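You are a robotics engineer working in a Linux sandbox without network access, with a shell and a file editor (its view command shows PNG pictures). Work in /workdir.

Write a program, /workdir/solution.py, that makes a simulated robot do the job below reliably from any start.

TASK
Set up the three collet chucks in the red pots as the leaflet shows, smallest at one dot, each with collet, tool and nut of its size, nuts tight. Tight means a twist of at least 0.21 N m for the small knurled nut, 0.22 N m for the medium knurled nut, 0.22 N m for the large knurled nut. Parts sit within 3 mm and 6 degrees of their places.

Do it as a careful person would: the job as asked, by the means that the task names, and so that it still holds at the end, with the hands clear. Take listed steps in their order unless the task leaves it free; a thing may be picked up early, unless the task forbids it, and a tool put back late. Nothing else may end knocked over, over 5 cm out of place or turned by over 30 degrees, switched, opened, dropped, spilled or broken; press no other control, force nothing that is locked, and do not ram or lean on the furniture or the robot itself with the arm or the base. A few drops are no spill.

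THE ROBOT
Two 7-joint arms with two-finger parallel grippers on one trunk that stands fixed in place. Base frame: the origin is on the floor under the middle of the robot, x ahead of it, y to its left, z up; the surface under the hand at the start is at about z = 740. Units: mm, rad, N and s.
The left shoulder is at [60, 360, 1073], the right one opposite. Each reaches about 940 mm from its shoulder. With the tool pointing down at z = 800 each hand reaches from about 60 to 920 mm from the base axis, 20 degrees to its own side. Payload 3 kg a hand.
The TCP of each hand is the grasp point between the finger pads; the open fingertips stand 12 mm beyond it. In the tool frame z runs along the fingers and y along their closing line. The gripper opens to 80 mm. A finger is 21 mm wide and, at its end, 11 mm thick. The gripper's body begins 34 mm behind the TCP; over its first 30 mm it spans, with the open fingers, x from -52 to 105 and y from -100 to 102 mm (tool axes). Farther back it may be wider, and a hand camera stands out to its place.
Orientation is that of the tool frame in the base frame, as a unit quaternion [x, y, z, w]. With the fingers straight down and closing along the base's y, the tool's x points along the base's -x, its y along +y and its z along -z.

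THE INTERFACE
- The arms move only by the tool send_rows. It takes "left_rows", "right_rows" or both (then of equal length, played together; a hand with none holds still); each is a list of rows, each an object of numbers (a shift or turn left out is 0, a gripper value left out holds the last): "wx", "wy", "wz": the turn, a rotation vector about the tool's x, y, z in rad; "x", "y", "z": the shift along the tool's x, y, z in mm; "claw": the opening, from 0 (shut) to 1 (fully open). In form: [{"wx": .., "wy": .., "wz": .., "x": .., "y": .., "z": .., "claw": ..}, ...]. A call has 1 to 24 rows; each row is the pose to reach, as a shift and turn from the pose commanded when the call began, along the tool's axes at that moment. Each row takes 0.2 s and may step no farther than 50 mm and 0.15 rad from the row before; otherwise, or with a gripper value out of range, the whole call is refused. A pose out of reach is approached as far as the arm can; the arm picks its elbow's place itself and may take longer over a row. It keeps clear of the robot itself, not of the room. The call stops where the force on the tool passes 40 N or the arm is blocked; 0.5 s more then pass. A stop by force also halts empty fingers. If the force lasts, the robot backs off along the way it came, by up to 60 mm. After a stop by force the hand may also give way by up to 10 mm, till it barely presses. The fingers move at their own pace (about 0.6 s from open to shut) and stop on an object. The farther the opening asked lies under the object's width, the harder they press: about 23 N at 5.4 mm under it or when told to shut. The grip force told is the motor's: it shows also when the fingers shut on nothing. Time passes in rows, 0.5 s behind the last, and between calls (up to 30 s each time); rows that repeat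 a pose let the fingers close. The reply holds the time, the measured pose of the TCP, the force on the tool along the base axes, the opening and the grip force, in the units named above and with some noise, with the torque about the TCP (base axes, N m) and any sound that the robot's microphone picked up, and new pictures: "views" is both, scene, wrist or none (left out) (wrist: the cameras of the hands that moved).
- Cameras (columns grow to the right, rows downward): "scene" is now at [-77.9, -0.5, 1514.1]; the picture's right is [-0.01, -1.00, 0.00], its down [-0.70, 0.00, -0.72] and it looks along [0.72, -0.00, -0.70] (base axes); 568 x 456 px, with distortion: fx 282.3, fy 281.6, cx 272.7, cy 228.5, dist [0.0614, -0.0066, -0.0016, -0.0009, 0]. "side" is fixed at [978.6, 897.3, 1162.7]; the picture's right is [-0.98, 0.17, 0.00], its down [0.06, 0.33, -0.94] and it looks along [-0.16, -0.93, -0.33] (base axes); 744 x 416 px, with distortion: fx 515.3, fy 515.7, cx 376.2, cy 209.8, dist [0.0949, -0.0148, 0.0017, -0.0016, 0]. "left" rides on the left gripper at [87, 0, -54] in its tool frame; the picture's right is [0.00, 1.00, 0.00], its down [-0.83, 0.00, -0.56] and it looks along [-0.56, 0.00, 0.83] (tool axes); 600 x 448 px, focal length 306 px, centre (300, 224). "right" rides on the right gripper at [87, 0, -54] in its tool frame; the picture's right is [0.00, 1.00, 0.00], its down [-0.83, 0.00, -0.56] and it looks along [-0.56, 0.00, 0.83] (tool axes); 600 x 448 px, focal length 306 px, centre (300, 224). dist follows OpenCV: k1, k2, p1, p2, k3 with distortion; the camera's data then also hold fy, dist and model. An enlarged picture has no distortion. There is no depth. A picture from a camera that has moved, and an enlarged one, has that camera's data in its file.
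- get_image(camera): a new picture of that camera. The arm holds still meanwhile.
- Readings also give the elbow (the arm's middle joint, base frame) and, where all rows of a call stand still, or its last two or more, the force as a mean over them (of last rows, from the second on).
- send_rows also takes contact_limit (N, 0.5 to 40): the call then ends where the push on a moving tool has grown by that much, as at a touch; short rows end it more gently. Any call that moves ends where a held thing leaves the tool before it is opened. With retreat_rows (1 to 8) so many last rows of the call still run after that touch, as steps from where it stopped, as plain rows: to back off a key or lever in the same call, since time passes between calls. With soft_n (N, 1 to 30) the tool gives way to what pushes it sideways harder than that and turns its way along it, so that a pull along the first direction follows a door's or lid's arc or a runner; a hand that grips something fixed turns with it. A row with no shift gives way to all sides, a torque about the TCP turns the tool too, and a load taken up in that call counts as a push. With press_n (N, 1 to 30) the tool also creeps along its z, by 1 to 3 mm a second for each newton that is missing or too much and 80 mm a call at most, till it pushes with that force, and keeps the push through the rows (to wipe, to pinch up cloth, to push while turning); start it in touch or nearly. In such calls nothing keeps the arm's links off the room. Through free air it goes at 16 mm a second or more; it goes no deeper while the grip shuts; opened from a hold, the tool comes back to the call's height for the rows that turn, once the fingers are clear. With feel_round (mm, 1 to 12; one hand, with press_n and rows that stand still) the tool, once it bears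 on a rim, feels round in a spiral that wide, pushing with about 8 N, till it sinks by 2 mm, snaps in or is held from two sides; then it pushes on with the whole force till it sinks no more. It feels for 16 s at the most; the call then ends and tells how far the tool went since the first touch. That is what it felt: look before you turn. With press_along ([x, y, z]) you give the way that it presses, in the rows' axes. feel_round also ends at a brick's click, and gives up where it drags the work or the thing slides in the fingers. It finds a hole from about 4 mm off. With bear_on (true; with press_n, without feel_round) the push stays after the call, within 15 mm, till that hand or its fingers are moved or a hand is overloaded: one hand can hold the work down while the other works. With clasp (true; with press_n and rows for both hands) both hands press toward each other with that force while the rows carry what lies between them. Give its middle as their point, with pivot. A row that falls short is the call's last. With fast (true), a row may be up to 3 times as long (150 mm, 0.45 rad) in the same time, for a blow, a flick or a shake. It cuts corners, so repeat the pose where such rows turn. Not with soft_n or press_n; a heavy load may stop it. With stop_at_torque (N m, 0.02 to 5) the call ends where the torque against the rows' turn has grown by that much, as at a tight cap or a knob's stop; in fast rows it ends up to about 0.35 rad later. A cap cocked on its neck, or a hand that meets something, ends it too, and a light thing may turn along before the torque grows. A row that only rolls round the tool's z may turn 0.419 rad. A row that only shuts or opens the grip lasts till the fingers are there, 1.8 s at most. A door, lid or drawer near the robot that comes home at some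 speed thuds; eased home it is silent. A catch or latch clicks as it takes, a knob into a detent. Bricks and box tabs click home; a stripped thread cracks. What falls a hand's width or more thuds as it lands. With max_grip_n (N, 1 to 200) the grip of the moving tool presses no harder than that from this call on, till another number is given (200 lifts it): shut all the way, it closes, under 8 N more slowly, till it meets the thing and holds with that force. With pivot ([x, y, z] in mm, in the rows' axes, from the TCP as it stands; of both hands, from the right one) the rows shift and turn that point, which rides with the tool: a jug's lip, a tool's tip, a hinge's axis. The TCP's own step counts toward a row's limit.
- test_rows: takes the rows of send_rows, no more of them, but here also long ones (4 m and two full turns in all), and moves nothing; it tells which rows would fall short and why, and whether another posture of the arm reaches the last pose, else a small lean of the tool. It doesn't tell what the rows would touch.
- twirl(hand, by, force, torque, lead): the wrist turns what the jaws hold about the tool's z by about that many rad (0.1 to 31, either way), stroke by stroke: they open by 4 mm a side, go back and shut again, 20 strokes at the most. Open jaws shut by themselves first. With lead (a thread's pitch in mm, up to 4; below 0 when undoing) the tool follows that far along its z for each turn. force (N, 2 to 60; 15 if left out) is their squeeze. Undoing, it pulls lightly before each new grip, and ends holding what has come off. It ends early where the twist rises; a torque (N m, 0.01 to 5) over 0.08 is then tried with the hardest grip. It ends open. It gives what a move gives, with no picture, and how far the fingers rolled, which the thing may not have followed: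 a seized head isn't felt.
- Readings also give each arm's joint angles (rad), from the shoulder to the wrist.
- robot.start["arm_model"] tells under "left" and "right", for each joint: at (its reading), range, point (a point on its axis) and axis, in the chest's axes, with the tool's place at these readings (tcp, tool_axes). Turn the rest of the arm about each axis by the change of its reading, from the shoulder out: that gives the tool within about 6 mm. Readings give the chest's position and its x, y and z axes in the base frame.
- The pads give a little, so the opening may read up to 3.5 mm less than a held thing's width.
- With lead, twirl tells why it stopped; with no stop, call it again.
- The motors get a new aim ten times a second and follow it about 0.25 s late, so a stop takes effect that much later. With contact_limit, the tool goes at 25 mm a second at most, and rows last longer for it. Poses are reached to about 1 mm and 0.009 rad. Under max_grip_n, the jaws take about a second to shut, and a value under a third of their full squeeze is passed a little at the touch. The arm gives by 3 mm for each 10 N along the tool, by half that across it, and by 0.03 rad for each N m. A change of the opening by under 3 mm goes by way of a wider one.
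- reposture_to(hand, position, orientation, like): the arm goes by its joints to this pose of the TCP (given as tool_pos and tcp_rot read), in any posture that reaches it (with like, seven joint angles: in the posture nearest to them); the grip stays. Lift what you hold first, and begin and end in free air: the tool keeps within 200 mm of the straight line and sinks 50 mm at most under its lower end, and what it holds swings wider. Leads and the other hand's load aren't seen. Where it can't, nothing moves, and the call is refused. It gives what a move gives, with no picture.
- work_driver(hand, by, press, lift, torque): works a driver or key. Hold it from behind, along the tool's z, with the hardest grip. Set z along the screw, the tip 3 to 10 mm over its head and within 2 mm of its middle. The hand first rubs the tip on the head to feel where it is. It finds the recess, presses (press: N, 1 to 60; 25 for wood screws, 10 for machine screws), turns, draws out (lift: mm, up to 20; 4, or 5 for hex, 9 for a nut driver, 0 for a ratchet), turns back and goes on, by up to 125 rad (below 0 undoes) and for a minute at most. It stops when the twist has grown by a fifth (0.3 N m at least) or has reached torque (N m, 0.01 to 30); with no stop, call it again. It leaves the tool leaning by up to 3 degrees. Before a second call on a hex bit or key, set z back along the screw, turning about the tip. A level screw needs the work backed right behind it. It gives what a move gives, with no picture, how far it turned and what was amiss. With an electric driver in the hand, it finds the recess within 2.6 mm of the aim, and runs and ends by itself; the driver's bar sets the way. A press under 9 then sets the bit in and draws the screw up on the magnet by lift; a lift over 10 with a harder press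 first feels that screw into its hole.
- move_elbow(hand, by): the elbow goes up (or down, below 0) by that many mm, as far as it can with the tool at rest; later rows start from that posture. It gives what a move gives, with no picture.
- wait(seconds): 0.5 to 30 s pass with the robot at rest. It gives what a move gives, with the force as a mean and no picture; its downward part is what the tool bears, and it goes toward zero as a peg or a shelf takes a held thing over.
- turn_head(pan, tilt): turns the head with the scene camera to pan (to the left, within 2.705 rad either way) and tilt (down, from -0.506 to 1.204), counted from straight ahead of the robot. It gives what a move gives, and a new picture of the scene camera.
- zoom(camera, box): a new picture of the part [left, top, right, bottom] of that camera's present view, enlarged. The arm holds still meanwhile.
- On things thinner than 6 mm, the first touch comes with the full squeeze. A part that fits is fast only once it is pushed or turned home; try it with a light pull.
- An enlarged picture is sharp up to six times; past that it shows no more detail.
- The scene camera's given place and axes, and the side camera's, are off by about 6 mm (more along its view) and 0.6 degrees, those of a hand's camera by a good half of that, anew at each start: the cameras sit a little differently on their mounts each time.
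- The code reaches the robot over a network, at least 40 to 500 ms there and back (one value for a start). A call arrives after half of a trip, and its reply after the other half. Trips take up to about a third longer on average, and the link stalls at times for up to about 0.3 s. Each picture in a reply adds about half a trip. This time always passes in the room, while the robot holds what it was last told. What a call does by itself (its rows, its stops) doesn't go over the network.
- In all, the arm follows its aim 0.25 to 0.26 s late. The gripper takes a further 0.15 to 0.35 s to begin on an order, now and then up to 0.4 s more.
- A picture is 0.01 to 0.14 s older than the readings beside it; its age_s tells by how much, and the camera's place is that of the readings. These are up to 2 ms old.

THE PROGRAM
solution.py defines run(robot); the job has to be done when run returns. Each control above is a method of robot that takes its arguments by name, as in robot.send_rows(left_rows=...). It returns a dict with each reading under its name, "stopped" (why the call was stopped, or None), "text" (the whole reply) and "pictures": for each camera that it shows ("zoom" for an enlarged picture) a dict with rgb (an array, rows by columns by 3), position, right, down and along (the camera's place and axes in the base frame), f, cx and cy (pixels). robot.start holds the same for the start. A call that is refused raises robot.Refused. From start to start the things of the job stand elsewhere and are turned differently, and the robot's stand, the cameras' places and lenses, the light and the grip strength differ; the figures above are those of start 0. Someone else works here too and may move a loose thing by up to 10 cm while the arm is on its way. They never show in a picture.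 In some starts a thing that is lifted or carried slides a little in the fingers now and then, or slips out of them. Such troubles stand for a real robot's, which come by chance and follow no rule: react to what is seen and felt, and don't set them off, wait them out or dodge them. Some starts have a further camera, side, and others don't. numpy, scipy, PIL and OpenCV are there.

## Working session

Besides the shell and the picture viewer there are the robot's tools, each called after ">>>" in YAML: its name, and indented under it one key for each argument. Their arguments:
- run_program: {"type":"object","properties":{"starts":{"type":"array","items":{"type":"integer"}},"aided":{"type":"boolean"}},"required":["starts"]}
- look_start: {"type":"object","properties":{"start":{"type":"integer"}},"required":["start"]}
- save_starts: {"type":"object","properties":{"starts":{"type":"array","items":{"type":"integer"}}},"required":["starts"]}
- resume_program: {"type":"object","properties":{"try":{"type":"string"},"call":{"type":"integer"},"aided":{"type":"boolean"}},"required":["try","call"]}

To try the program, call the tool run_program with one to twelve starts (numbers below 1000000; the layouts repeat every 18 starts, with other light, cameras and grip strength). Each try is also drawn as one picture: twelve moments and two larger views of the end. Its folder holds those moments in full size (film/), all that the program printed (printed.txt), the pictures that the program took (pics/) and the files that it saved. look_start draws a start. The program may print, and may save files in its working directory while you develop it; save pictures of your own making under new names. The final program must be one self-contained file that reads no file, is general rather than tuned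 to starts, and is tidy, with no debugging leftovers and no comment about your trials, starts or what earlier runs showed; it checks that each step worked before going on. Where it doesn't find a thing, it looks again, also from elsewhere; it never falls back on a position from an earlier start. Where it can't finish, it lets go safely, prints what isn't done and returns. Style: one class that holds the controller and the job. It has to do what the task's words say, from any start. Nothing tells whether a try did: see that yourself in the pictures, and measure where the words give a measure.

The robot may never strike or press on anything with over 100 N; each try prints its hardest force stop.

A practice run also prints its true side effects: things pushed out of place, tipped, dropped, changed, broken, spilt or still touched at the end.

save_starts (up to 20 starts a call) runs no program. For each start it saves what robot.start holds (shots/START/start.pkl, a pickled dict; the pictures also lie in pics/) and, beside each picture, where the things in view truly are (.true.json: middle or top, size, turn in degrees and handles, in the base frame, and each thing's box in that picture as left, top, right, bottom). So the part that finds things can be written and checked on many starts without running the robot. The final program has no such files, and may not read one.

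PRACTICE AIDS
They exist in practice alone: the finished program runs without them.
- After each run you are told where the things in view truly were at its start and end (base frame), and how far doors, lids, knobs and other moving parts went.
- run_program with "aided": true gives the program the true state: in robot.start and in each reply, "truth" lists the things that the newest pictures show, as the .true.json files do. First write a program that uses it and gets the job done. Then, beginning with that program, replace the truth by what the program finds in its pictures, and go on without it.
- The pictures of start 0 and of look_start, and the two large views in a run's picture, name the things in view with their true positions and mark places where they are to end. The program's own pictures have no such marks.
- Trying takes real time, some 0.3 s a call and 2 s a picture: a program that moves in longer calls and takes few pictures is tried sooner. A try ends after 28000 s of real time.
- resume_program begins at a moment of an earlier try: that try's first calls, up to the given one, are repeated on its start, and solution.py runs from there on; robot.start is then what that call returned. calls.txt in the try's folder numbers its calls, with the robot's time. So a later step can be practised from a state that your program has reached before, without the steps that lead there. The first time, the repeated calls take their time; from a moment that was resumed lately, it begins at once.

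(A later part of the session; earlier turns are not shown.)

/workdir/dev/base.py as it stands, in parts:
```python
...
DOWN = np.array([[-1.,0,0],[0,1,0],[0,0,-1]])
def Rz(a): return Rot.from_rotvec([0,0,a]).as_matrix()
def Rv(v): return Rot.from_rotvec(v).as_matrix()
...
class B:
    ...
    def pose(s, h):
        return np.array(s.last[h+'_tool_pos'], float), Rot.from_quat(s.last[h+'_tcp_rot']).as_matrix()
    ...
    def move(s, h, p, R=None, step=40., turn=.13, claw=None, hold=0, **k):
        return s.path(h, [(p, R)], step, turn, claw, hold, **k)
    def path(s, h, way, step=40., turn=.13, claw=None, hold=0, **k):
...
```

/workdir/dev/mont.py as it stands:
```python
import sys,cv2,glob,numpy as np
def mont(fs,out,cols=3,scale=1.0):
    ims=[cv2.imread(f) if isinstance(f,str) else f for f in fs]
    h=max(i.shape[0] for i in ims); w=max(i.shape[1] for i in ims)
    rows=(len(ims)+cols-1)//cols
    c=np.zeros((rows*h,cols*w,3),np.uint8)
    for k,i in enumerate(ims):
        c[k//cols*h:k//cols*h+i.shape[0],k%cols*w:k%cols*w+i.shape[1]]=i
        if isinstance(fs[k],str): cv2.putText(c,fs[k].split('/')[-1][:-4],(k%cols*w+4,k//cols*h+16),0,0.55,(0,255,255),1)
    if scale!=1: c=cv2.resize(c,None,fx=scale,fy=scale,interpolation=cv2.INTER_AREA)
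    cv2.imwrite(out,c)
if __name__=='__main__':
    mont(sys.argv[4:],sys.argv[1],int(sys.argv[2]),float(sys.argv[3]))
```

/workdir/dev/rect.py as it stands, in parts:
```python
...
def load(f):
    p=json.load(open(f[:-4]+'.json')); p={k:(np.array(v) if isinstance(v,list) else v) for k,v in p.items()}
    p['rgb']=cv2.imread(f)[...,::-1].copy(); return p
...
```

```bash
cd /workdir; d=$(ls -d runs/* | tail -1); echo $d; cut -c1-330 $d/printed.txt | grep -v '^open\|^at\|^over\|^lift\|^\[' | sed 's/stopped in row.*the force on the tool changed.*/touch/'
```

```text
runs/007_start2
up t 56.5 pos [558.7, -421.5, 776.2] F [0.2, 0.0, -0.5] M [-0.01, 0.03, 0.04] gap 19.8 36.8 stop None
up t 57.2 pos [558.5, -421.4, 786.1] F [-0.2, 0.0, 0.3] M [-0.01, 0.01, 0.0] gap 19.8 36.9 stop None
up t 58.2 pos [558.9, -421.3, 795.7] F [0.6, -0.9, -0.9] M [0.06, 0.01, 0.0] gap 19.8 37.4 stop None
up t 59.0 pos [559.2, -421.2, 805.8] F [0.5, 0.0, -0.3] M [0.0, -0.01, -0.01] gap 19.8 37.3 stop None
up t 59.8 pos [559.2, -420.0, 816.7] F [-0.1, 0.7, -0.9] M [-0.04, -0.02, 0.02] gap 19.8 37.3 stop None
up t 60.6 pos [559.4, -421.6, 825.9] F [0.1, -0.4, -0.3] M [0.0, 0.02, 0.02] gap 19.8 37.1 stop None
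up t 61.4 pos [559.2, -421.5, 835.5] F [0.1, -0.5, -0.8] M [-0.01, 0.02, 0.02] gap 19.8 36.9 stop None
up t 62.3 pos [558.5, -420.8, 847.0] F [-0.5, 0.6, -0.3] M [-0.02, -0.05, 0.01] gap 19.8 36.7 stop None
up t 63.1 pos [558.3, -420.7, 855.1] F [0.1, 0.5, 0.4] M [0.02, 0.0, 0.03] gap 19.8 37.2 stop None
up t 63.9 pos [559.8, -421.0, 865.5] F [-0.4, -0.2, -1.3] M [-0.01, -0.02, 0.01] gap 19.8 37.2 stop None
up t 64.7 pos [558.8, -421.0, 876.4] F [0.0, -0.4, -0.9] M [0.03, 0.01, 0.02] gap 19.8 37.2 stop None
up t 65.8 pos [558.9, -420.8, 886.4] F [0.5, -0.5, -0.1] M [-0.05, 0.0, 0.03] gap 19.8 36.4 stop None
up t 66.6 pos [558.9, -420.8, 895.0] F [-0.6, -0.2, 0.1] M [0.02, 0.0, 0.02] gap 19.8 36.5 stop None
   TRUE medium gold collet [558.0, -421.0, 885.0] -137.0 0 [869.0, 900.0]
grip t 75.1 pos [503.4, -123.4, 773.1] F [0.1, 0.2, -0.8] M [0.0, -0.02, -0.02] gap 25.0 37.1 stop None
carried t 78.9 pos [534.9, -128.4, 933.8] F [1.0, -1.2, -2.1] M [0.12, 0.11, -0.02] gap 0.0 28.5 stop stopped in row 7 (right hand): the held thing left the tool; the commanded pose is now the measured one
   TRUE large gold collet [485.0, -144.0, 752.0] 123.0 82 [732.0, 772.0]
down t 84.8 pos [620.4, -140.2, 868.1] F [0.4, 0.4, 1.0] M [0.0, 0.0, -0.01] gap 0.0 28.9 stop touch
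   TRUE large gold collet [485.0, -144.0, 752.0] 123.0 82 [732.0, 772.0]
   TRUE large gold collet [485.0, -144.0, 752.0] 123.0 82 [732.0, 772.0]
grip t 97.6 pos [680.2, -212.8, 771.1] F [-0.3, -0.7, 0.1] M [0.01, 0.0, 0.02] gap 15.8 36.3 stop None
carried t 104.4 pos [619.8, 39.7, 935.5] F [0.7, 0.5, -0.7] M [0.05, 0.01, 0.02] gap 15.8 36.7 stop None
   TRUE small gold collet [619.0, 40.0, 887.0] 58.0 0 [874.0, 901.0]
down t 110.1 pos [620.2, 39.5, 869.7] F [0.6, -1.3, 0.6] M [0.03, -0.03, 0.02] gap 15.8 37.4 stop touch
   TRUE small gold collet [620.0, 39.0, 852.0] 58.0 0 [838.0, 866.0]
   TRUE small gold collet [620.0, 40.0, 852.0] 58.0 0 [838.0, 866.0]
grip t 120.6 pos [710.6, -386.6, 802.4] F [-0.4, -1.0, 0.1] M [-0.04, 0.0, 0.04] gap 6.7 37.4 stop None
carried t 127.0 pos [619.5, 40.7, 974.0] F [0.1, -0.3, -0.1] M [0.01, 0.01, 0.0] gap 6.7 36.6 stop None
   TRUE black twist drill [619.0, 39.0, 920.0] -90.0 1 [887.0, 953.0]
down t 133.9 pos [620.0, 39.9, 896.2] F [0.1, -0.4, -0.5] M [-0.03, -0.02, 0.03] gap 6.7 37.0 stop touch
   TRUE black twist drill [620.0, 40.0, 871.0] -90.0 0 [838.0, 904.0]
   TRUE black twist drill [620.0, 40.0, 871.0] -90.0 0 [838.0, 904.0]
grip t 144.3 pos [709.8, -330.0, 803.6] F [0.0, 0.4, 0.6] M [-0.01, 0.0, 0.0] gap 11.0 36.6 stop None
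carried t 148.7 pos [620.6, -140.1, 975.0] F [-0.1, 0.5, 0.3] M [0.03, 0.01, 0.0] gap 11.0 36.8 stop None
   TRUE grey spot drill [620.0, -139.0, 923.0] -10.0 0 [887.0, 959.0]
down t 155.3 pos [619.6, -140.1, 890.6] F [0.8, 0.0, 0.4] M [-0.02, -0.02, 0.0] gap 11.0 37.1 stop touch
   TRUE grey spot drill [620.0, -140.0, 868.0] -10.0 0 [832.0, 904.0]
   TRUE grey spot drill [620.0, -140.0, 868.0] -10.0 0 [832.0, 904.0]
grip t 166.3 pos [444.6, -409.4, 764.8] F [0.7, -0.1, 0.0] M [0.05, 0.01, 0.0] gap 26.7 37.1 stop None
carried t 172.5 pos [617.4, 40.4, 965.2] F [0.4, 0.0, -0.5] M [0.05, -0.04, -0.01] gap 26.7 36.5 stop None
   TRUE small knurled nut [620.0, 40.0, 921.0] 76.0 0 [910.0, 932.0]
down t 179.0 pos [620.7, 39.4, 878.5] F [1.5, -0.6, 0.1] M [0.07, -0.03, -0.02] gap 26.7 37.3 stop touch
   TRUE small knurled nut [620.0, 40.0, 865.0] 75.0 0 [854.0, 876.0]
   TRUE small knurled nut [620.0, 40.0, 865.0] 75.0 0 [854.0, 876.0]
time_s: 250.1
 , tilt: [-0.106, 0.869]
fingers rolled: 17.279
strokes: 7 None
twirl t 250.1 pos [619.8, 40.3, 873.5] F [-1.0, -0.2, 0.6] M [-0.01, -0.03, -0.01] gap 42.4 0.0 stop None
   TRUE small knurled nut [620.0, 40.0, 861.0] 166.0 0 [850.0, 872.0]
time_s: 298.9
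 , tilt: [-0.106, 0.869]
fingers rolled: 8.273
strokes: 5
stopped: the twist at the wrist rose to the torque asked for the twist at the wrist rose to the torque asked for
twirl t 298.9 pos [620.0, 39.9, 871.3] F [-0.5, -0.2, 0.3] M [0.02, 0.01, 0.04] gap 42.8 0.1 stop the twist at the wrist rose to the torque asked for
   TRUE small knurled nut [620.0, 40.0, 859.0] 64.0 0 [848.0, 870.0]
grip t 309.0 pos [467.5, -326.3, 765.8] F [-0.3, 0.3, 0.4] M [0.0, -0.01, -0.01] gap 41.1 36.9 stop None
carried t 313.8 pos [619.7, -141.3, 965.7] F [-0.1, 1.2, -1.0] M [0.02, -0.02, 0.01] gap 41.1 36.9 stop None
   TRUE large knurled nut [620.0, -139.0, 921.0] -162.0 0 [910.0, 932.0]
down t 320.6 pos [620.0, -140.1, 879.5] F [0.5, -0.2, -0.2] M [0.05, -0.02, 0.01] gap 41.1 36.8 stop touch
   TRUE large knurled nut [620.0, -140.0, 865.0] -162.0 0 [854.0, 876.0]
   TRUE large knurled nut [620.0, -140.0, 865.0] -162.0 0 [854.0, 876.0]
time_s: 395.6
 , tilt: [-0.106, 0.869]
fingers rolled: 17.628
strokes: 7 None
twirl t 395.6 pos [620.1, -140.1, 874.6] F [0.1, 0.6, 0.2] M [0.0, 0.01, -0.02] gap 63.6 0.0 stop None
   TRUE large knurled nut [620.0, -140.0, 861.0] -92.0 0 [850.0, 872.0]
time_s: 447.7
 , tilt: [-0.106, 0.869]
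fingers rolled: 7.365
strokes: 5
stopped: the twist at the wrist rose to the torque asked for the twist at the wrist rose to the torque asked for
twirl t 447.7 pos [620.6, -140.1, 873.0] F [1.0, -0.3, -0.2] M [-0.02, 0.01, 0.04] gap 63.2 0.2 stop the twist at the wrist rose to the torque asked for
   TRUE large knurled nut [620.0, -140.0, 859.0] -161.0 0 [848.0, 870.0]
                                                                                                                                                                                                                                                                                                                                          
```

```bash
cd /workdir
cat > dev/e6.py <<'EOF'
import time
SURVEY=[(330,380,-.3,25),(350,80,.1,25),(560,170,1.1,12),(600,430,-1.57,34),(740,60,-2.6,12),(800,330,-2.9,15)]
def run(robot):
    b = B(robot); t0=time.time()
    pickle.dump(robot.start['truth'],open('truth.pkl','wb'))
    for h,sg in (('left',1),('right',-1)):
        p=b.pose(h)[0]; b.path(h,[([p[0],p[1],1080],None),([350,520*sg,1080],DOWN)])
    for h,sg in (('left',1),('right',-1)):
        for x,y,psi,off in SURVEY:
            R=Rz(psi*sg)@DOWN@Rv([0,np.radians(34-off),0])
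            p=np.array([x,y*sg,1130])-R@[87,0,-54]
            r=b.move(h,p,R,step=48,turn=.145,hold=1,views='wrist'); print(h,np.round(p),r[h+'_tool_pos'],r[h+'_joint angles'],r['stopped'])
        b.path(h,[([550,450*sg,1080],Rz(-1.5*sg)@DOWN),([350,520*sg,1080],DOWN)],step=48,turn=.145)
    pickle.dump(b.last['truth'],open('truth2.pkl','wb'))
    print(time.time()-t0)
EOF
cat dev/base.py dev/e6.py > solution.py; python3 -c "
import pickle,numpy as np
from scipy.spatial.transform import Rotation as R
for i in range(18):
    d=pickle.load(open(f'shots/{i}/start.pkl','rb'))
    print(i,[(np.round(R.from_quat(d[h+'_tcp_rot']).inv().apply(d['pictures'][h]['position']-d[h+'_tool_pos']),1).tolist(),d['pictures'][h]['f'],d['pictures'][h]['rgb'].shape[:2],d['pictures'][h]['along'].tolist()) for h in ('left',)])
"
```

```text
0 [([86.5, -0.5, -52.9], 305.8, (448, 600), [0.5614, -0.0006, -0.8276])]
1 [([86.2, 0.6, -53.2], 305.8, (448, 600), [0.5629, -0.0007, -0.8265])]
2 [([87.2, -0.3, -52.6], 305.8, (448, 600), [0.563, -0.0001, -0.8264])]
3 [([86.1, 0.3, -52.9], 305.8, (448, 600), [0.5628, 0.0004, -0.8266])]
4 [([86.5, -0.8, -52.7], 305.8, (448, 600), [0.5629, 0.0018, -0.8265])]
5 [([86.3, -0.7, -52.7], 305.8, (448, 600), [0.5641, -0.0001, -0.8257])]
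6 [([86.7, 0.9, -52.6], 305.8, (448, 600), [0.5624, -0.0017, -0.8269])]
7 [([87.2, -0.2, -52.7], 305.8, (448, 600), [0.5615, -0.0018, -0.8274])]
8 [([86.2, -0.1, -52.9], 305.8, (448, 600), [0.5626, 0.0005, -0.8268])]
9 [([87.0, -0.4, -52.4], 305.8, (448, 600), [0.5631, -0.0007, -0.8264])]
10 [([87.4, 0.4, -52.9], 305.8, (448, 600), [0.5635, -0.0025, -0.8261])]
11 [([87.3, -0.3, -52.9], 305.8, (448, 600), [0.5613, -0.0007, -0.8276])]
12 [([87.1, -0.2, -52.7], 305.8, (448, 600), [0.5617, -0.0003, -0.8274])]
13 [([87.2, -0.4, -53.0], 305.8, (448, 600), [0.563, 0.0004, -0.8264])]
14 [([87.5, 0.0, -52.7], 305.8, (448, 600), [0.5609, 0.0005, -0.8278])]
15 [([86.5, 0.9, -52.7], 305.8, (448, 600), [0.5615, -0.0006, -0.8276])]
16 [([86.2, 0.2, -52.6], 305.8, (448, 600), [0.563, 0.0001, -0.8264])]
17 [([85.9, 0.0, -52.8], 305.8, (448, 600), [0.562, -0.0008, -0.8271])]
```

>>> run_program:
  starts: [0]
  aided: true

```text
start 0: the program ran to its end; ended at 50 s after 16 calls; force stops 0; side effects: none; picture: runs/008_start0/film.png
truly, at the start (base frame, mm): small collet chuck middle [740.0, -300.0, 800.0], turned 115.0 degrees; small gold collet middle [798.0, 188.0, 754.0], turned -131.0 degrees; black twist drill middle [640.0, 286.0, 778.0], turned 90.0 degrees; medium collet chuck middle [552.0, -154.0, 791.0], turned -34.0 degrees; medium gold collet middle [591.0, 242.0, 756.0], turned 40.0 degrees; silver edge finder middle [640.0, 174.0, 780.0], turned 130.0 degrees; large collet chuck middle [825.0, -300.0, 800.0], turned 130.0 degrees; large gold collet middle [616.0, 99.0, 757.0], turned -123.0 degrees; grey spot drill middle [640.0, 230.0, 781.0], turned 170.0 degrees; small knurled nut middle [837.0, 355.0, 751.0], turned -103.0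 degrees; medium knurled nut middle [857.0, 189.0, 751.0], turned -148.0 degrees; large knurled nut middle [852.0, 270.0, 751.0], turned 125.0 degrees; leaflet middle [368.0, -147.0, 873.0], turned 96.0 degrees
truly, at the end (base frame, mm): small collet chuck middle [740.0, -300.0, 800.0], turned 115.0 degrees; small gold collet middle [798.0, 188.0, 754.0], turned -131.0 degrees; black twist drill middle [640.0, 286.0, 778.0], turned 90.0 degrees; medium collet chuck middle [552.0, -154.0, 791.0], turned -34.0 degrees; medium gold collet middle [591.0, 242.0, 756.0], turned 40.0 degrees; silver edge finder middle [640.0, 174.0, 780.0], turned 130.0 degrees; large collet chuck middle [825.0, -300.0, 800.0], turned 130.0 degrees; large gold collet middle [616.0, 99.0, 757.0], turned -123.0 degrees; grey spot drill middle [640.0, 230.0, 781.0], turned 170.0 degrees; small knurled nut middle [837.0, 355.0, 751.0], turned -103.0 degrees; medium knurled nut middle [857.0, 189.0, 751.0], turned -148.0 degrees; large knurled nut middle [852.0, 270.0, 751.0], turned 125.0 degrees
left [ 404.  357. 1063.] [402.2, 354.6, 1063.7] [0.173, -0.545, -0.124, 2.592, -0.105, 1.248, -0.19] None
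left [ 427.   88. 1063.] [428.0, 90.2, 1064.6] [0.335, -0.201, 0.248, 2.285, 0.159, 1.182, 0.607] None
left [ 587.  224. 1047.] [588.1, 225.8, 1047.5] [0.105, 0.086, 0.031, 2.023, 0.389, 1.194, 1.065] None
left [ 600.  343. 1076.] [599.8, 341.7, 1075.3] [-0.005, -0.026, 0.038, 2.089, -0.002, 1.075, -1.538] None
left [ 688.   29. 1047.] [690.4, 27.2, 1047.5] [0.339, 0.452, 0.262, 1.574, -0.545, 1.016, -1.765] None
left [ 737.  315. 1051.] [736.7, 319.0, 1052.5] [-0.152, 0.271, 0.244, 1.866, -0.251, 0.712, -2.66] None
right [ 404. -357. 1063.] [404.2, -355.4, 1067.1] [0.082, -0.539, -0.044, 2.583, -0.066, 1.248, -0.229] None
right [ 427.  -88. 1063.] [426.9, -87.3, 1060.9] [0.243, -0.202, 0.342, 2.29, 0.183, 1.175, 0.593] None
right [ 587. -224. 1047.] [586.0, -224.8, 1048.7] [0.017, 0.077, 0.126, 2.032, 0.382, 1.187, 1.068] None
right [ 600. -343. 1076.] [603.0, -342.9, 1076.4] [-0.093, -0.016, 0.122, 2.073, 0.0, 1.086, -1.541] None
right [ 688.  -29. 1047.] [686.0, -30.7, 1047.7] [0.276, 0.443, 0.335, 1.599, -0.579, 1.019, -1.747] None
right [ 737. -315. 1051.] [737.8, -312.4, 1050.8] [-0.211, 0.283, 0.319, 1.859, -0.295, 0.717, -2.623] None
63.17590880393982
```

```bash
cd /workdir; d=$(ls -d runs/* | tail -1); echo $d; cat $d/printed.txt; ls $d;  python3 dev/mont.py tmp/a.png 4 0.75 $(ls $d/pics/*{left,right}.png | grep -v 000_)
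```

```text
runs/008_start0
left [ 404.  357. 1063.] [402.2, 354.6, 1063.7] [0.173, -0.545, -0.124, 2.592, -0.105, 1.248, -0.19] None
left [ 427.   88. 1063.] [428.0, 90.2, 1064.6] [0.335, -0.201, 0.248, 2.285, 0.159, 1.182, 0.607] None
left [ 587.  224. 1047.] [588.1, 225.8, 1047.5] [0.105, 0.086, 0.031, 2.023, 0.389, 1.194, 1.065] None
left [ 600.  343. 1076.] [599.8, 341.7, 1075.3] [-0.005, -0.026, 0.038, 2.089, -0.002, 1.075, -1.538] None
left [ 688.   29. 1047.] [690.4, 27.2, 1047.5] [0.339, 0.452, 0.262, 1.574, -0.545, 1.016, -1.765] None
left [ 737.  315. 1051.] [736.7, 319.0, 1052.5] [-0.152, 0.271, 0.244, 1.866, -0.251, 0.712, -2.66] None
right [ 404. -357. 1063.] [404.2, -355.4, 1067.1] [0.082, -0.539, -0.044, 2.583, -0.066, 1.248, -0.229] None
right [ 427.  -88. 1063.] [426.9, -87.3, 1060.9] [0.243, -0.202, 0.342, 2.29, 0.183, 1.175, 0.593] None
right [ 587. -224. 1047.] [586.0, -224.8, 1048.7] [0.017, 0.077, 0.126, 2.032, 0.382, 1.187, 1.068] None
right [ 600. -343. 1076.] [603.0, -342.9, 1076.4] [-0.093, -0.016, 0.122, 2.073, 0.0, 1.086, -1.541] None
right [ 688.  -29. 1047.] [686.0, -30.7, 1047.7] [0.276, 0.443, 0.335, 1.599, -0.579, 1.019, -1.747] None
right [ 737. -315. 1051.] [737.8, -312.4, 1050.8] [-0.211, 0.283, 0.319, 1.859, -0.295, 0.717, -2.623] None
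63.17590880393982
calls.txt
film
film.png
pics
printed.txt
solution.py
truth.pkl
truth2.pkl
```

View /workdir/tmp/a.png

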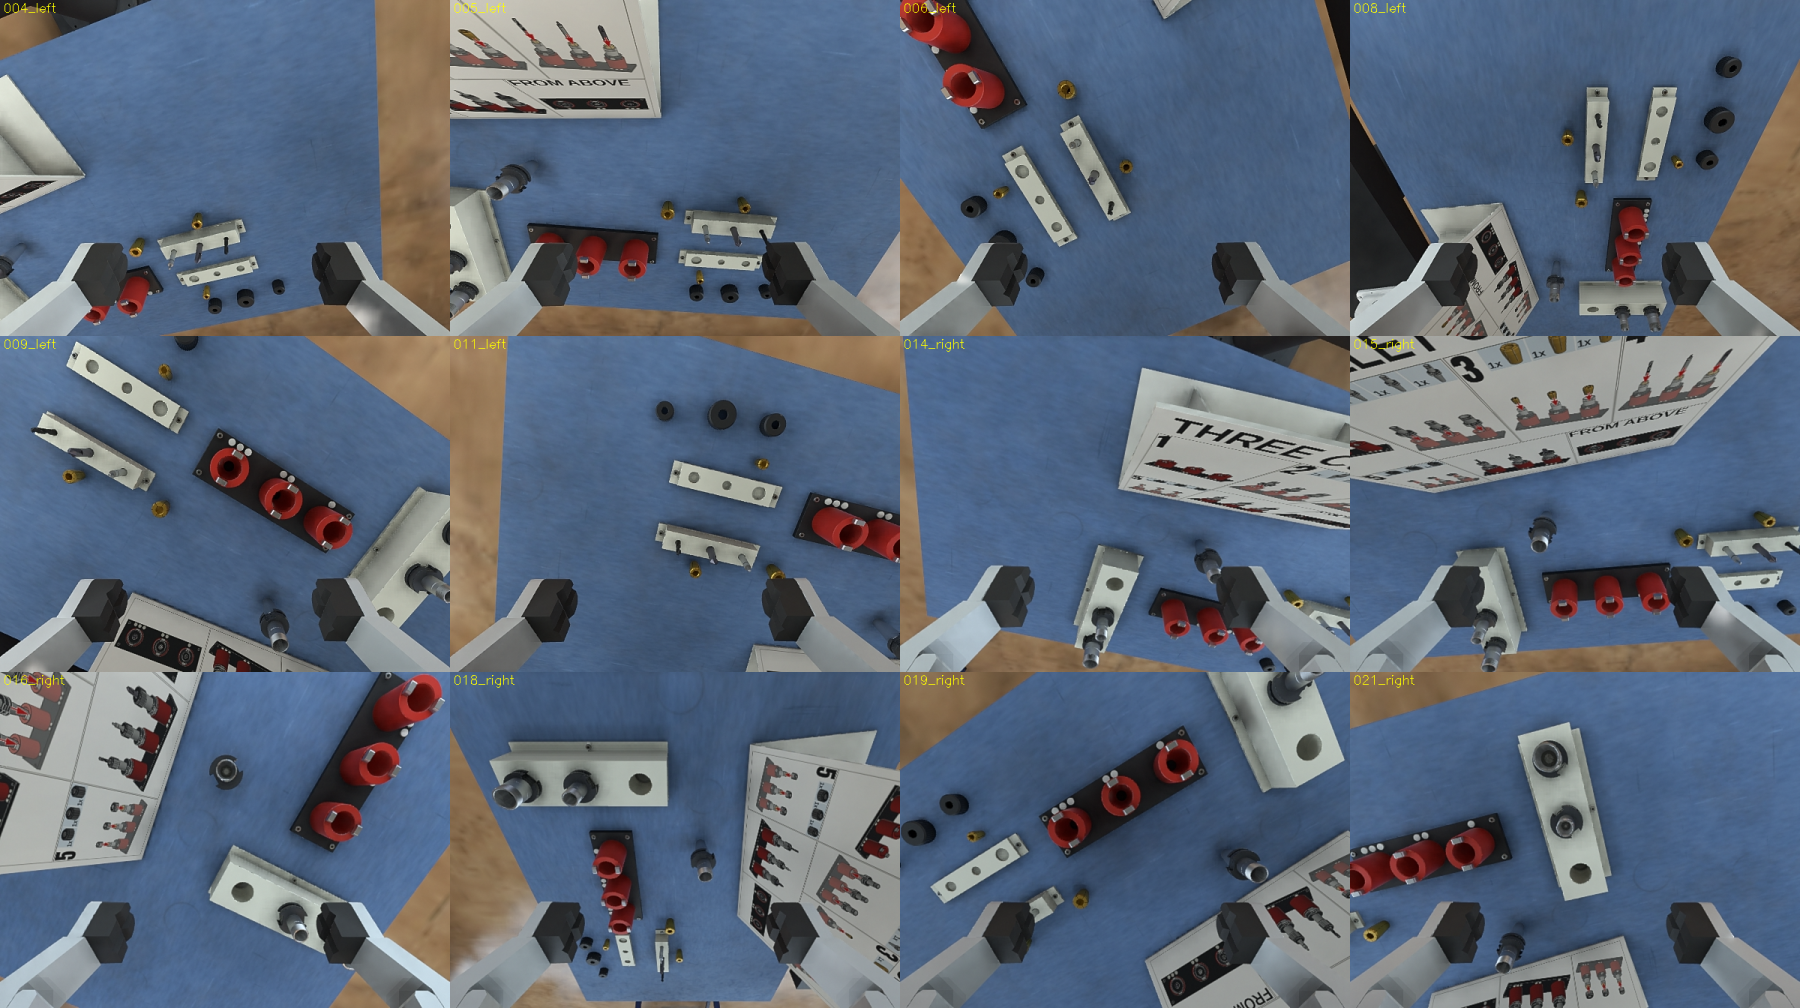

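```bash
cd /workdir; sed -i "s/; print(h,np.round(p).*$//" dev/e6.py; cat dev/base.py dev/e6.py > solution.py
```

```text
(no output)
```

>>> run_program:
  starts: [1,2,3,4,5,6,7,8,11,13,15,17]
  aided: true

```text
start 1: the program ran to its end; ended at 47 s after 16 calls; force stops 0; side effects: none; picture: runs/009_start1/film.png
truly, at the start (base frame, mm): small collet chuck middle [598.0, 212.0, 791.0], turned -50.0 degrees; small gold collet middle [591.0, -215.0, 754.0], turned -178.0 degrees; black twist drill middle [760.0, -286.0, 778.0], turned -90.0 degrees; medium collet chuck middle [790.0, 105.0, 791.0], turned -112.0 degrees; medium gold collet middle [790.0, -407.0, 756.0], turned -130.0 degrees; silver edge finder middle [760.0, -174.0, 780.0], turned -50.0 degrees; large collet chuck middle [518.0, 15.0, 791.0], turned 88.0 degrees; large gold collet middle [511.0, -97.0, 757.0], turned 169.0 degrees; grey spot drill middle [760.0, -230.0, 781.0], turned -10.0 degrees; small knurled nut middle [540.0, -313.0, 751.0], turned 72.0 degrees; medium knurled nut middle [505.0, -152.0, 751.0], turned -60.0 degrees; large knurled nut middle [530.0, -231.0, 751.0], turned -63.0 degrees
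truly, at the end (base frame, mm): small collet chuck middle [598.0, 212.0, 791.0], turned -50.0 degrees; small gold collet middle [591.0, -215.0, 754.0], turned -178.0 degrees; black twist drill middle [760.0, -286.0, 778.0], turned -90.0 degrees; medium collet chuck middle [790.0, 105.0, 791.0], turned -112.0 degrees; medium gold collet middle [790.0, -407.0, 756.0], turned -130.0 degrees; silver edge finder middle [760.0, -174.0, 780.0], turned -50.0 degrees; large collet chuck middle [518.0, 15.0, 791.0], turned 88.0 degrees; large gold collet middle [511.0, -97.0, 757.0], turned 169.0 degrees; grey spot drill middle [760.0, -230.0, 781.0], turned -10.0 degrees; small knurled nut middle [540.0, -313.0, 751.0], turned 72.0 degrees; medium knurled nut middle [505.0, -152.0, 751.0], turned -60.0 degrees; large knurled nut middle [530.0, -231.0, 751.0], turned -63.0 degrees
68.43723106384277

start 2: the program ran to its end; ended at 49 s after 16 calls; force stops 0; side effects: none; picture: runs/009_start2/film.png
truly, at the start (base frame, mm): small collet chuck middle [678.0, 59.0, 791.0], turned -129.0 degrees; small gold collet middle [680.0, -213.0, 754.0], turned -170.0 degrees; black twist drill middle [710.0, -386.0, 778.0], turned -90.0 degrees; medium collet chuck middle [797.0, -6.0, 791.0], turned 160.0 degrees; medium gold collet middle [559.0, -421.0, 756.0], turned -137.0 degrees; silver edge finder middle [710.0, -274.0, 780.0], turned -50.0 degrees; large collet chuck middle [480.0, 98.0, 791.0], turned -58.0 degrees; large gold collet middle [503.0, -123.0, 757.0], turned 98.0 degrees; grey spot drill middle [710.0, -330.0, 781.0], turned -10.0 degrees; small knurled nut middle [444.0, -410.0, 751.0], turned 76.0 degrees; medium knurled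 nut middle [508.0, -192.0, 751.0], turned -56.0 degrees; large knurled nut middle [467.0, -327.0, 751.0], turned -162.0 degrees
truly, at the end (base frame, mm): small collet chuck middle [678.0, 59.0, 791.0], turned -129.0 degrees; small gold collet middle [680.0, -213.0, 754.0], turned -170.0 degrees; black twist drill middle [710.0, -386.0, 778.0], turned -90.0 degrees; medium collet chuck middle [797.0, -6.0, 791.0], turned 160.0 degrees; medium gold collet middle [559.0, -421.0, 756.0], turned -137.0 degrees; silver edge finder middle [710.0, -274.0, 780.0], turned -50.0 degrees; large collet chuck middle [480.0, 98.0, 791.0], turned -58.0 degrees; large gold collet middle [503.0, -123.0, 757.0], turned 98.0 degrees; grey spot drill middle [710.0, -330.0, 781.0], turned -10.0 degrees; small knurled nut middle [444.0, -410.0, 751.0], turned 76.0 degrees; medium knurled nut middle [508.0, -192.0, 751.0], turned -56.0 degrees; large knurled nut middle [467.0, -327.0, 751.0], turned -162.0 degrees
71.2919569015503

start 3: the program ran to its end; ended at 54 s after 16 calls; force stops 0; side effects: none; picture: runs/009_start3/film.png
truly, at the start (base frame, mm): small collet chuck middle [749.0, 29.0, 791.0], turned -92.0 degrees; small gold collet middle [632.0, -239.0, 754.0], turned -29.0 degrees; black twist drill middle [710.0, -336.0, 778.0], turned -90.0 degrees; medium collet chuck middle [801.0, 163.0, 791.0], turned 19.0 degrees; medium gold collet middle [658.0, -335.0, 756.0], turned -157.0 degrees; silver edge finder middle [710.0, -224.0, 780.0], turned -50.0 degrees; large collet chuck middle [576.0, 151.0, 791.0], turned 87.0 degrees; large gold collet middle [719.0, -142.0, 757.0], turned 166.0 degrees; grey spot drill middle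 [710.0, -280.0, 781.0], turned -10.0 degrees; small knurled nut middle [518.0, -388.0, 751.0], turned -79.0 degrees; medium knurled nut middle [485.0, -61.0, 751.0], turned 178.0 degrees; large knurled nut middle [532.0, -313.0, 751.0], turned -70.0 degrees; leaflet middle [984.0, 31.0, 873.0], turned -94.0 degrees
truly, at the end (base frame, mm): small collet chuck middle [749.0, 29.0, 791.0], turned -92.0 degrees; small gold collet middle [632.0, -239.0, 754.0], turned -29.0 degrees; black twist drill middle [710.0, -336.0, 778.0], turned -90.0 degrees; medium collet chuck middle [801.0, 163.0, 791.0], turned 19.0 degrees; medium gold collet middle [658.0, -335.0, 756.0], turned -157.0 degrees; silver edge finder middle [710.0, -224.0, 780.0], turned -50.0 degrees; large collet chuck middle [576.0, 151.0, 791.0], turned 87.0 degrees; large gold collet middle [719.0, -142.0, 757.0], turned 166.0 degrees; grey spot drill middle [710.0, -280.0, 781.0], turned -10.0 degrees; small knurled nut middle [518.0, -388.0, 751.0], turned -79.0 degrees; medium knurled nut middle [485.0, -61.0, 751.0], turned 178.0 degrees; large knurled nut middle [532.0, -313.0, 751.0], turned -70.0 degrees
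70.22836422920227

start 4: the program ran to its end; ended at 58 s after 16 calls; force stops 0; side effects: none; picture: runs/009_start4/film.png
truly, at the start (base frame, mm): small collet chuck middle [629.0, 294.0, 791.0], turned 173.0 degrees; small gold collet middle [701.0, -322.0, 754.0], turned 36.0 degrees; black twist drill middle [660.0, -386.0, 778.0], turned -90.0 degrees; medium collet chuck middle [656.0, 139.0, 791.0], turned 143.0 degrees; medium gold collet middle [584.0, -379.0, 756.0], turned -18.0 degrees; silver edge finder middle [660.0, -274.0, 780.0], turned -50.0 degrees; large collet chuck middle [402.0, 81.0, 791.0], turned -126.0 degrees; large gold collet middle [662.0, -169.0, 757.0], turned -19.0 degrees; grey spot drill middle [660.0, -330.0, 781.0], turned -10.0 degrees; small knurled nut middle [487.0, -450.0, 751.0], turned -173.0 degrees; medium knurled nut middle [412.0, -208.0, 751.0], turned -145.0 degrees; large knurled nut middle [431.0, -352.0, 751.0], turned -159.0 degrees; leaflet middle [815.0, -53.0, 873.0], turned -89.0 degrees
truly, at the end (base frame, mm): small collet chuck middle [629.0, 294.0, 791.0], turned 173.0 degrees; small gold collet middle [701.0, -322.0, 754.0], turned 36.0 degrees; black twist drill middle [660.0, -386.0, 778.0], turned -90.0 degrees; medium collet chuck middle [656.0, 139.0, 791.0], turned 143.0 degrees; medium gold collet middle [584.0, -379.0, 756.0], turned -18.0 degrees; silver edge finder middle [660.0, -274.0, 780.0], turned -50.0 degrees; large collet chuck middle [402.0, 81.0, 791.0], turned -126.0 degrees; large gold collet middle [662.0, -169.0, 757.0], turned -19.0 degrees; grey spot drill middle [660.0, -330.0, 781.0], turned -10.0 degrees; small knurled nut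 middle [487.0, -450.0, 751.0], turned -173.0 degrees; medium knurled nut middle [412.0, -208.0, 751.0], turned -145.0 degrees; large knurled nut middle [431.0, -352.0, 751.0], turned -159.0 degrees
75.64072155952454

start 5: the program ran to its end; ended at 47 s after 16 calls; force stops 0; side effects: none; picture: runs/009_start5/film.png
truly, at the start (base frame, mm): small collet chuck middle [644.0, 408.0, 762.0], turned -60.0 degrees; small gold collet middle [654.0, -144.0, 754.0], turned -162.0 degrees; black twist drill middle [710.0, -286.0, 778.0], turned -90.0 degrees; medium collet chuck middle [767.0, 297.0, 791.0], turned -70.0 degrees; medium gold collet middle [638.0, -275.0, 756.0], turned -34.0 degrees; silver edge finder middle [710.0, -174.0, 780.0], turned -50.0 degrees; large collet chuck middle [525.0, 300.0, 800.0], turned -50.0 degrees; large gold collet middle [484.0, -133.0, 757.0], turned 73.0 degrees; grey spot drill middle [710.0, -230.0, 781.0], turned -10.0 degrees; small knurled nut middle [508.0, -353.0, 751.0], turned -6.0 degrees; medium knurled nut middle [450.0, -47.0, 751.0], turned 28.0 degrees; large knurled nut middle [511.0, -270.0, 751.0], turned -101.0 degrees; leaflet middle [895.0, -2.0, 873.0], turned -91.0 degrees
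truly, at the end (base frame, mm): small collet chuck middle [644.0, 408.0, 762.0], turned -60.0 degrees; small gold collet middle [654.0, -144.0, 754.0], turned -162.0 degrees; black twist drill middle [710.0, -286.0, 778.0], turned -90.0 degrees; medium collet chuck middle [767.0, 297.0, 791.0], turned -70.0 degrees; medium gold collet middle [638.0, -275.0, 756.0], turned -34.0 degrees; silver edge finder middle [710.0, -174.0, 780.0], turned -50.0 degrees; large collet chuck middle [525.0, 300.0, 800.0], turned -50.0 degrees; large gold collet middle [484.0, -133.0, 757.0], turned 73.0 degrees; grey spot drill middle [710.0, -230.0, 781.0], turned -10.0 degrees; small knurled nut middle [508.0, -353.0, 751.0], turned -6.0 degrees; medium knurled nut middle [450.0, -47.0, 751.0], turned 28.0 degrees; large knurled nut middle [511.0, -270.0, 751.0], turned -101.0 degrees
68.34764862060547

start 6: the program ran to its end; ended at 50 s after 16 calls; force stops 0; side effects: none; picture: runs/009_start6/film.png
truly, at the start (base frame, mm): small collet chuck middle [418.0, 124.0, 791.0], turned -47.0 degrees; small gold collet middle [513.0, -270.0, 754.0], turned -56.0 degrees; black twist drill middle [660.0, -336.0, 778.0], turned -90.0 degrees; medium collet chuck middle [633.0, 150.0, 761.0], turned -94.0 degrees; medium gold collet middle [607.0, -314.0, 756.0], turned 162.0 degrees; silver edge finder middle [660.0, -224.0, 780.0], turned -50.0 degrees; large collet chuck middle [459.0, 51.0, 791.0], turned -168.0 degrees; large gold collet middle [460.0, -252.0, 757.0], turned 174.0 degrees; grey spot drill middle [660.0, -280.0, 781.0], turned -10.0 degrees; small knurled nut middle [601.0, -487.0, 751.0], turned 151.0 degrees; medium knurled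 nut middle [465.0, -116.0, 751.0], turned 36.0 degrees; large knurled nut middle [467.0, -328.0, 751.0], turned -173.0 degrees; leaflet middle [842.0, 44.0, 873.0], turned -101.0 degrees
truly, at the end (base frame, mm): small collet chuck middle [418.0, 124.0, 791.0], turned -47.0 degrees; small gold collet middle [513.0, -270.0, 754.0], turned -56.0 degrees; black twist drill middle [660.0, -336.0, 778.0], turned -90.0 degrees; medium collet chuck middle [633.0, 150.0, 761.0], turned -94.0 degrees; medium gold collet middle [607.0, -314.0, 756.0], turned 162.0 degrees; silver edge finder middle [660.0, -224.0, 780.0], turned -50.0 degrees; large collet chuck middle [459.0, 51.0, 791.0], turned -168.0 degrees; large gold collet middle [460.0, -252.0, 757.0], turned 174.0 degrees; grey spot drill middle [660.0, -280.0, 781.0], turned -10.0 degrees; small knurled nut middle [601.0, -487.0, 751.0], turned 151.0 degrees; medium knurled nut middle [465.0, -116.0, 751.0], turned 36.0 degrees; large knurled nut middle [467.0, -328.0, 751.0], turned -173.0 degrees
71.79306840896606

start 7: the program ran to its end; ended at 50 s after 16 calls; force stops 0; side effects: none; picture: runs/009_start7/film.png
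truly, at the start (base frame, mm): small collet chuck middle [727.0, 75.0, 791.0], turned 81.0 degrees; small gold collet middle [660.0, -206.0, 754.0], turned 129.0 degrees; black twist drill middle [710.0, -336.0, 778.0], turned -90.0 degrees; medium collet chuck middle [748.0, 148.0, 791.0], turned -158.0 degrees; medium gold collet middle [678.0, -427.0, 756.0], turned -88.0 degrees; silver edge finder middle [710.0, -224.0, 780.0], turned -50.0 degrees; large collet chuck middle [488.0, 109.0, 762.0], turned -108.0 degrees; large gold collet middle [600.0, -224.0, 762.0], turned -90.0 degrees; grey spot drill middle [710.0, -280.0, 781.0], turned -10.0 degrees; small knurled nut middle [525.0, -235.0, 751.0], turned 174.0 degrees; medium knurled nut middle [498.0, -152.0, 751.0], turned 123.0 degrees; large knurled nut middle [519.0, -325.0, 751.0], turned 87.0 degrees
truly, at the end (base frame, mm): small collet chuck middle [727.0, 75.0, 791.0], turned 81.0 degrees; small gold collet middle [660.0, -206.0, 754.0], turned 129.0 degrees; black twist drill middle [710.0, -336.0, 778.0], turned -90.0 degrees; medium collet chuck middle [748.0, 148.0, 791.0], turned -158.0 degrees; medium gold collet middle [678.0, -427.0, 756.0], turned -88.0 degrees; silver edge finder middle [710.0, -224.0, 780.0], turned -50.0 degrees; large collet chuck middle [488.0, 109.0, 762.0], turned -108.0 degrees; large gold collet middle [600.0, -224.0, 762.0], turned -90.0 degrees; grey spot drill middle [710.0, -280.0, 781.0], turned -10.0 degrees; small knurled nut middle [525.0, -235.0, 751.0], turned 174.0 degrees; medium knurled nut middle [498.0, -152.0, 751.0], turned 123.0 degrees; large knurled nut middle [519.0, -325.0, 751.0], turned 87.0 degrees
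69.6930456161499

start 8: the program ran to its end; ended at 51 s after 16 calls; force stops 0; side effects: none; picture: runs/009_start8/film.png
truly, at the start (base frame, mm): small collet chuck middle [519.0, 305.0, 791.0], turned -154.0 degrees; small gold collet middle [486.0, -34.0, 754.0], turned -167.0 degrees; black twist drill middle [660.0, -186.0, 778.0], turned -90.0 degrees; medium collet chuck middle [667.0, 194.0, 791.0], turned -56.0 degrees; medium gold collet middle [545.0, -282.0, 756.0], turned 139.0 degrees; silver edge finder middle [660.0, -74.0, 780.0], turned -50.0 degrees; large collet chuck middle [418.0, 233.0, 791.0], turned 94.0 degrees; large gold collet middle [570.0, -17.0, 752.0], turned -15.0 degrees; grey spot drill middle [660.0, -130.0, 781.0], turned -10.0 degrees; small knurled nut middle [428.0, -227.0, 751.0], turned 161.0 degrees; medium knurled nut middle [430.0, -22.0, 751.0], turned -114.0 degrees; large knurled nut middle [448.0, -92.0, 751.0], turned -153.0 degrees; leaflet middle [874.0, 67.0, 873.0], turned -101.0 degrees
truly, at the end (base frame, mm): small collet chuck middle [519.0, 305.0, 791.0], turned -154.0 degrees; small gold collet middle [486.0, -34.0, 754.0], turned -167.0 degrees; black twist drill middle [660.0, -186.0, 778.0], turned -90.0 degrees; medium collet chuck middle [667.0, 194.0, 791.0], turned -56.0 degrees; medium gold collet middle [545.0, -282.0, 756.0], turned 139.0 degrees; silver edge finder middle [660.0, -74.0, 780.0], turned -50.0 degrees; large collet chuck middle [418.0, 233.0, 791.0], turned 94.0 degrees; large gold collet middle [570.0, -17.0, 752.0], turned -15.0 degrees; grey spot drill middle [660.0, -130.0, 781.0], turned -10.0 degrees; small knurled nut middle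 [428.0, -227.0, 751.0], turned 161.0 degrees; medium knurled nut middle [430.0, -22.0, 751.0], turned -114.0 degrees; large knurled nut middle [448.0, -92.0, 751.0], turned -153.0 degrees
66.0357723236084

start 11: the program ran to its end; ended at 50 s after 16 calls; force stops 0; side effects: none; picture: runs/009_start11/film.png
truly, at the start (base frame, mm): small collet chuck middle [562.0, 227.0, 780.0], turned -177.0 degrees; small gold collet middle [578.0, -230.0, 754.0], turned -142.0 degrees; black twist drill middle [610.0, -286.0, 778.0], turned -90.0 degrees; medium collet chuck middle [598.0, 81.0, 791.0], turned 147.0 degrees; medium gold collet middle [551.0, -354.0, 756.0], turned 129.0 degrees; silver edge finder middle [610.0, -174.0, 780.0], turned -50.0 degrees; large collet chuck middle [455.0, 65.0, 791.0], turned 45.0 degrees; large gold collet middle [500.0, -174.0, 762.0], turned -90.0 degrees; grey spot drill middle [610.0, -230.0, 781.0], turned -10.0 degrees; small knurled nut middle [420.0, -256.0, 751.0], turned 17.0 degrees; medium knurled nut middle [387.0, -95.0, 751.0], turned 111.0 degrees; large knurled nut middle [396.0, -158.0, 751.0], turned -12.0 degrees; leaflet middle [795.0, -12.0, 873.0], turned -84.0 degrees
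truly, at the end (base frame, mm): small collet chuck middle [562.0, 227.0, 780.0], turned -177.0 degrees; small gold collet middle [578.0, -230.0, 754.0], turned -142.0 degrees; black twist drill middle [610.0, -286.0, 778.0], turned -90.0 degrees; medium collet chuck middle [598.0, 81.0, 791.0], turned 147.0 degrees; medium gold collet middle [551.0, -354.0, 756.0], turned 129.0 degrees; silver edge finder middle [610.0, -174.0, 780.0], turned -50.0 degrees; large collet chuck middle [455.0, 65.0, 791.0], turned 45.0 degrees; large gold collet middle [500.0, -174.0, 762.0], turned -90.0 degrees; grey spot drill middle [610.0, -230.0, 781.0], turned -10.0 degrees; small knurled nut middle [420.0, -256.0, 751.0], turned 17.0 degrees; medium knurled nut middle [387.0, -95.0, 751.0], turned 111.0 degrees; large knurled nut middle [396.0, -158.0, 751.0], turned -12.0 degrees
65.93160319328308

start 13: the program ran to its end; ended at 56 s after 16 calls; force stops 0; side effects: none; picture: runs/009_start13/film.png
truly, at the start (base frame, mm): small collet chuck middle [601.0, 251.0, 791.0], turned -48.0 degrees; small gold collet middle [682.0, -206.0, 754.0], turned 26.0 degrees; black twist drill middle [760.0, -236.0, 778.0], turned -90.0 degrees; medium collet chuck middle [839.0, 274.0, 762.0], turned -110.0 degrees; medium gold collet middle [581.0, -187.0, 756.0], turned 66.0 degrees; silver edge finder middle [760.0, -124.0, 780.0], turned -50.0 degrees; large collet chuck middle [522.0, 218.0, 791.0], turned 54.0 degrees; large gold collet middle [731.0, -59.0, 757.0], turned -161.0 degrees; grey spot drill middle [760.0, -180.0, 781.0], turned -10.0 degrees; small knurled nut middle [600.0, -305.0, 751.0], turned 109.0 degrees; medium knurled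 nut middle [575.0, -131.0, 751.0], turned 159.0 degrees; large knurled nut middle [514.0, -199.0, 751.0], turned -112.0 degrees
truly, at the end (base frame, mm): small collet chuck middle [601.0, 251.0, 791.0], turned -48.0 degrees; small gold collet middle [682.0, -206.0, 754.0], turned 26.0 degrees; black twist drill middle [760.0, -236.0, 778.0], turned -90.0 degrees; medium collet chuck middle [839.0, 274.0, 762.0], turned -110.0 degrees; medium gold collet middle [581.0, -187.0, 756.0], turned 66.0 degrees; silver edge finder middle [760.0, -124.0, 780.0], turned -50.0 degrees; large collet chuck middle [522.0, 218.0, 791.0], turned 54.0 degrees; large gold collet middle [731.0, -59.0, 757.0], turned -161.0 degrees; grey spot drill middle [760.0, -180.0, 781.0], turned -10.0 degrees; small knurled nut middle [600.0, -305.0, 751.0], turned 109.0 degrees; medium knurled nut middle [575.0, -131.0, 751.0], turned 159.0 degrees; large knurled nut middle [514.0, -199.0, 751.0], turned -112.0 degrees
73.42724919319153

start 15: the program ran to its end; ended at 50 s after 16 calls; force stops 0; side effects: none; picture: runs/009_start15/film.png
truly, at the start (base frame, mm): small collet chuck middle [674.0, 480.0, 791.0], turned 76.0 degrees; small gold collet middle [649.0, -96.0, 754.0], turned 31.0 degrees; black twist drill middle [710.0, -186.0, 778.0], turned -90.0 degrees; medium collet chuck middle [749.0, 209.0, 791.0], turned 1.0 degrees; medium gold collet middle [636.0, -190.0, 756.0], turned -53.0 degrees; silver edge finder middle [710.0, -74.0, 780.0], turned -50.0 degrees; large collet chuck middle [488.0, 209.0, 791.0], turned 63.0 degrees; large gold collet middle [544.0, -20.0, 757.0], turned -180.0 degrees; grey spot drill middle [710.0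, -130.0, 781.0], turned -10.0 degrees; small knurled nut middle [533.0, -266.0, 751.0], turned 174.0 degrees; medium knurled nut middle [448.0, -100.0, 751.0], turned 105.0 degrees; large knurled nut middle [497.0, -172.0, 751.0], turned -50.0 degrees
truly, at the end (base frame, mm): small collet chuck middle [674.0, 480.0, 791.0], turned 76.0 degrees; small gold collet middle [649.0, -96.0, 754.0], turned 31.0 degrees; black twist drill middle [710.0, -186.0, 778.0], turned -90.0 degrees; medium collet chuck middle [749.0, 209.0, 791.0], turned 1.0 degrees; medium gold collet middle [636.0, -190.0, 756.0], turned -53.0 degrees; silver edge finder middle [710.0, -74.0, 780.0], turned -50.0 degrees; large collet chuck middle [488.0, 209.0, 791.0], turned 63.0 degrees; large gold collet middle [544.0, -20.0, 757.0], turned -180.0 degrees; grey spot drill middle [710.0, -130.0, 781.0], turned -10.0 degrees; small knurled nut middle [533.0, -266.0, 751.0], turned 174.0 degrees; medium knurled nut middle [448.0, -100.0, 751.0], turned 105.0 degrees; large knurled nut middle [497.0, -172.0, 751.0], turned -50.0 degrees
65.41469597816467

start 17: the program ran to its end; ended at 53 s after 16 calls; force stops 0; side effects: none; picture: runs/009_start17/film.png
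truly, at the start (base frame, mm): small collet chuck middle [359.0, 119.0, 791.0], turned -119.0 degrees; small gold collet middle [558.0, -230.0, 754.0], turned -54.0 degrees; black twist drill middle [610.0, -286.0, 778.0], turned -90.0 degrees; medium collet chuck middle [634.0, 183.0, 762.0], turned 137.0 degrees; medium gold collet middle [444.0, -312.0, 756.0], turned -11.0 degrees; silver edge finder middle [610.0, -174.0, 780.0], turned -50.0 degrees; large collet chuck middle [363.0, 416.0, 762.0], turned -173.0 degrees; large gold collet middle [350.0, -27.0, 757.0], turned -157.0 degrees; grey spot drill middle [610.0, -230.0, 781.0], turned -10.0 degrees; small knurled nut middle [420.0, -416.0, 751.0], turned 1.0 degrees; medium knurled nut middle [432.0, -141.0, 751.0], turned 168.0 degrees; large knurled nut middle [376.0, -235.0, 751.0], turned -66.0 degrees; leaflet middle [773.0, -42.0, 873.0], turned -79.0 degrees
truly, at the end (base frame, mm): small collet chuck middle [359.0, 119.0, 791.0], turned -119.0 degrees; small gold collet middle [558.0, -230.0, 754.0], turned -54.0 degrees; black twist drill middle [610.0, -286.0, 778.0], turned -90.0 degrees; medium collet chuck middle [634.0, 183.0, 762.0], turned 137.0 degrees; medium gold collet middle [444.0, -312.0, 756.0], turned -11.0 degrees; silver edge finder middle [610.0, -174.0, 780.0], turned -50.0 degrees; large collet chuck middle [363.0, 416.0, 762.0], turned -173.0 degrees; large gold collet middle [350.0, -27.0, 757.0], turned -157.0 degrees; grey spot drill middle [610.0, -230.0, 781.0], turned -10.0 degrees; small knurled nut middle [420.0, -416.0, 751.0], turned 1.0 degrees; medium knurled nut middle [432.0, -141.0, 751.0], turned 168.0 degrees; large knurled nut middle [376.0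, -235.0, 751.0], turned -66.0 degrees
70.23308300971985
```

```bash
cd /workdir; ls runs
```

```text
002_start2
003_start2
004_start2
005_start2
006_start2
007_start2
008_start0
009_start1
009_start11
009_start13
009_start15
009_start17
009_start2
009_start3
009_start4
009_start5
009_start6
009_start7
009_start8
```

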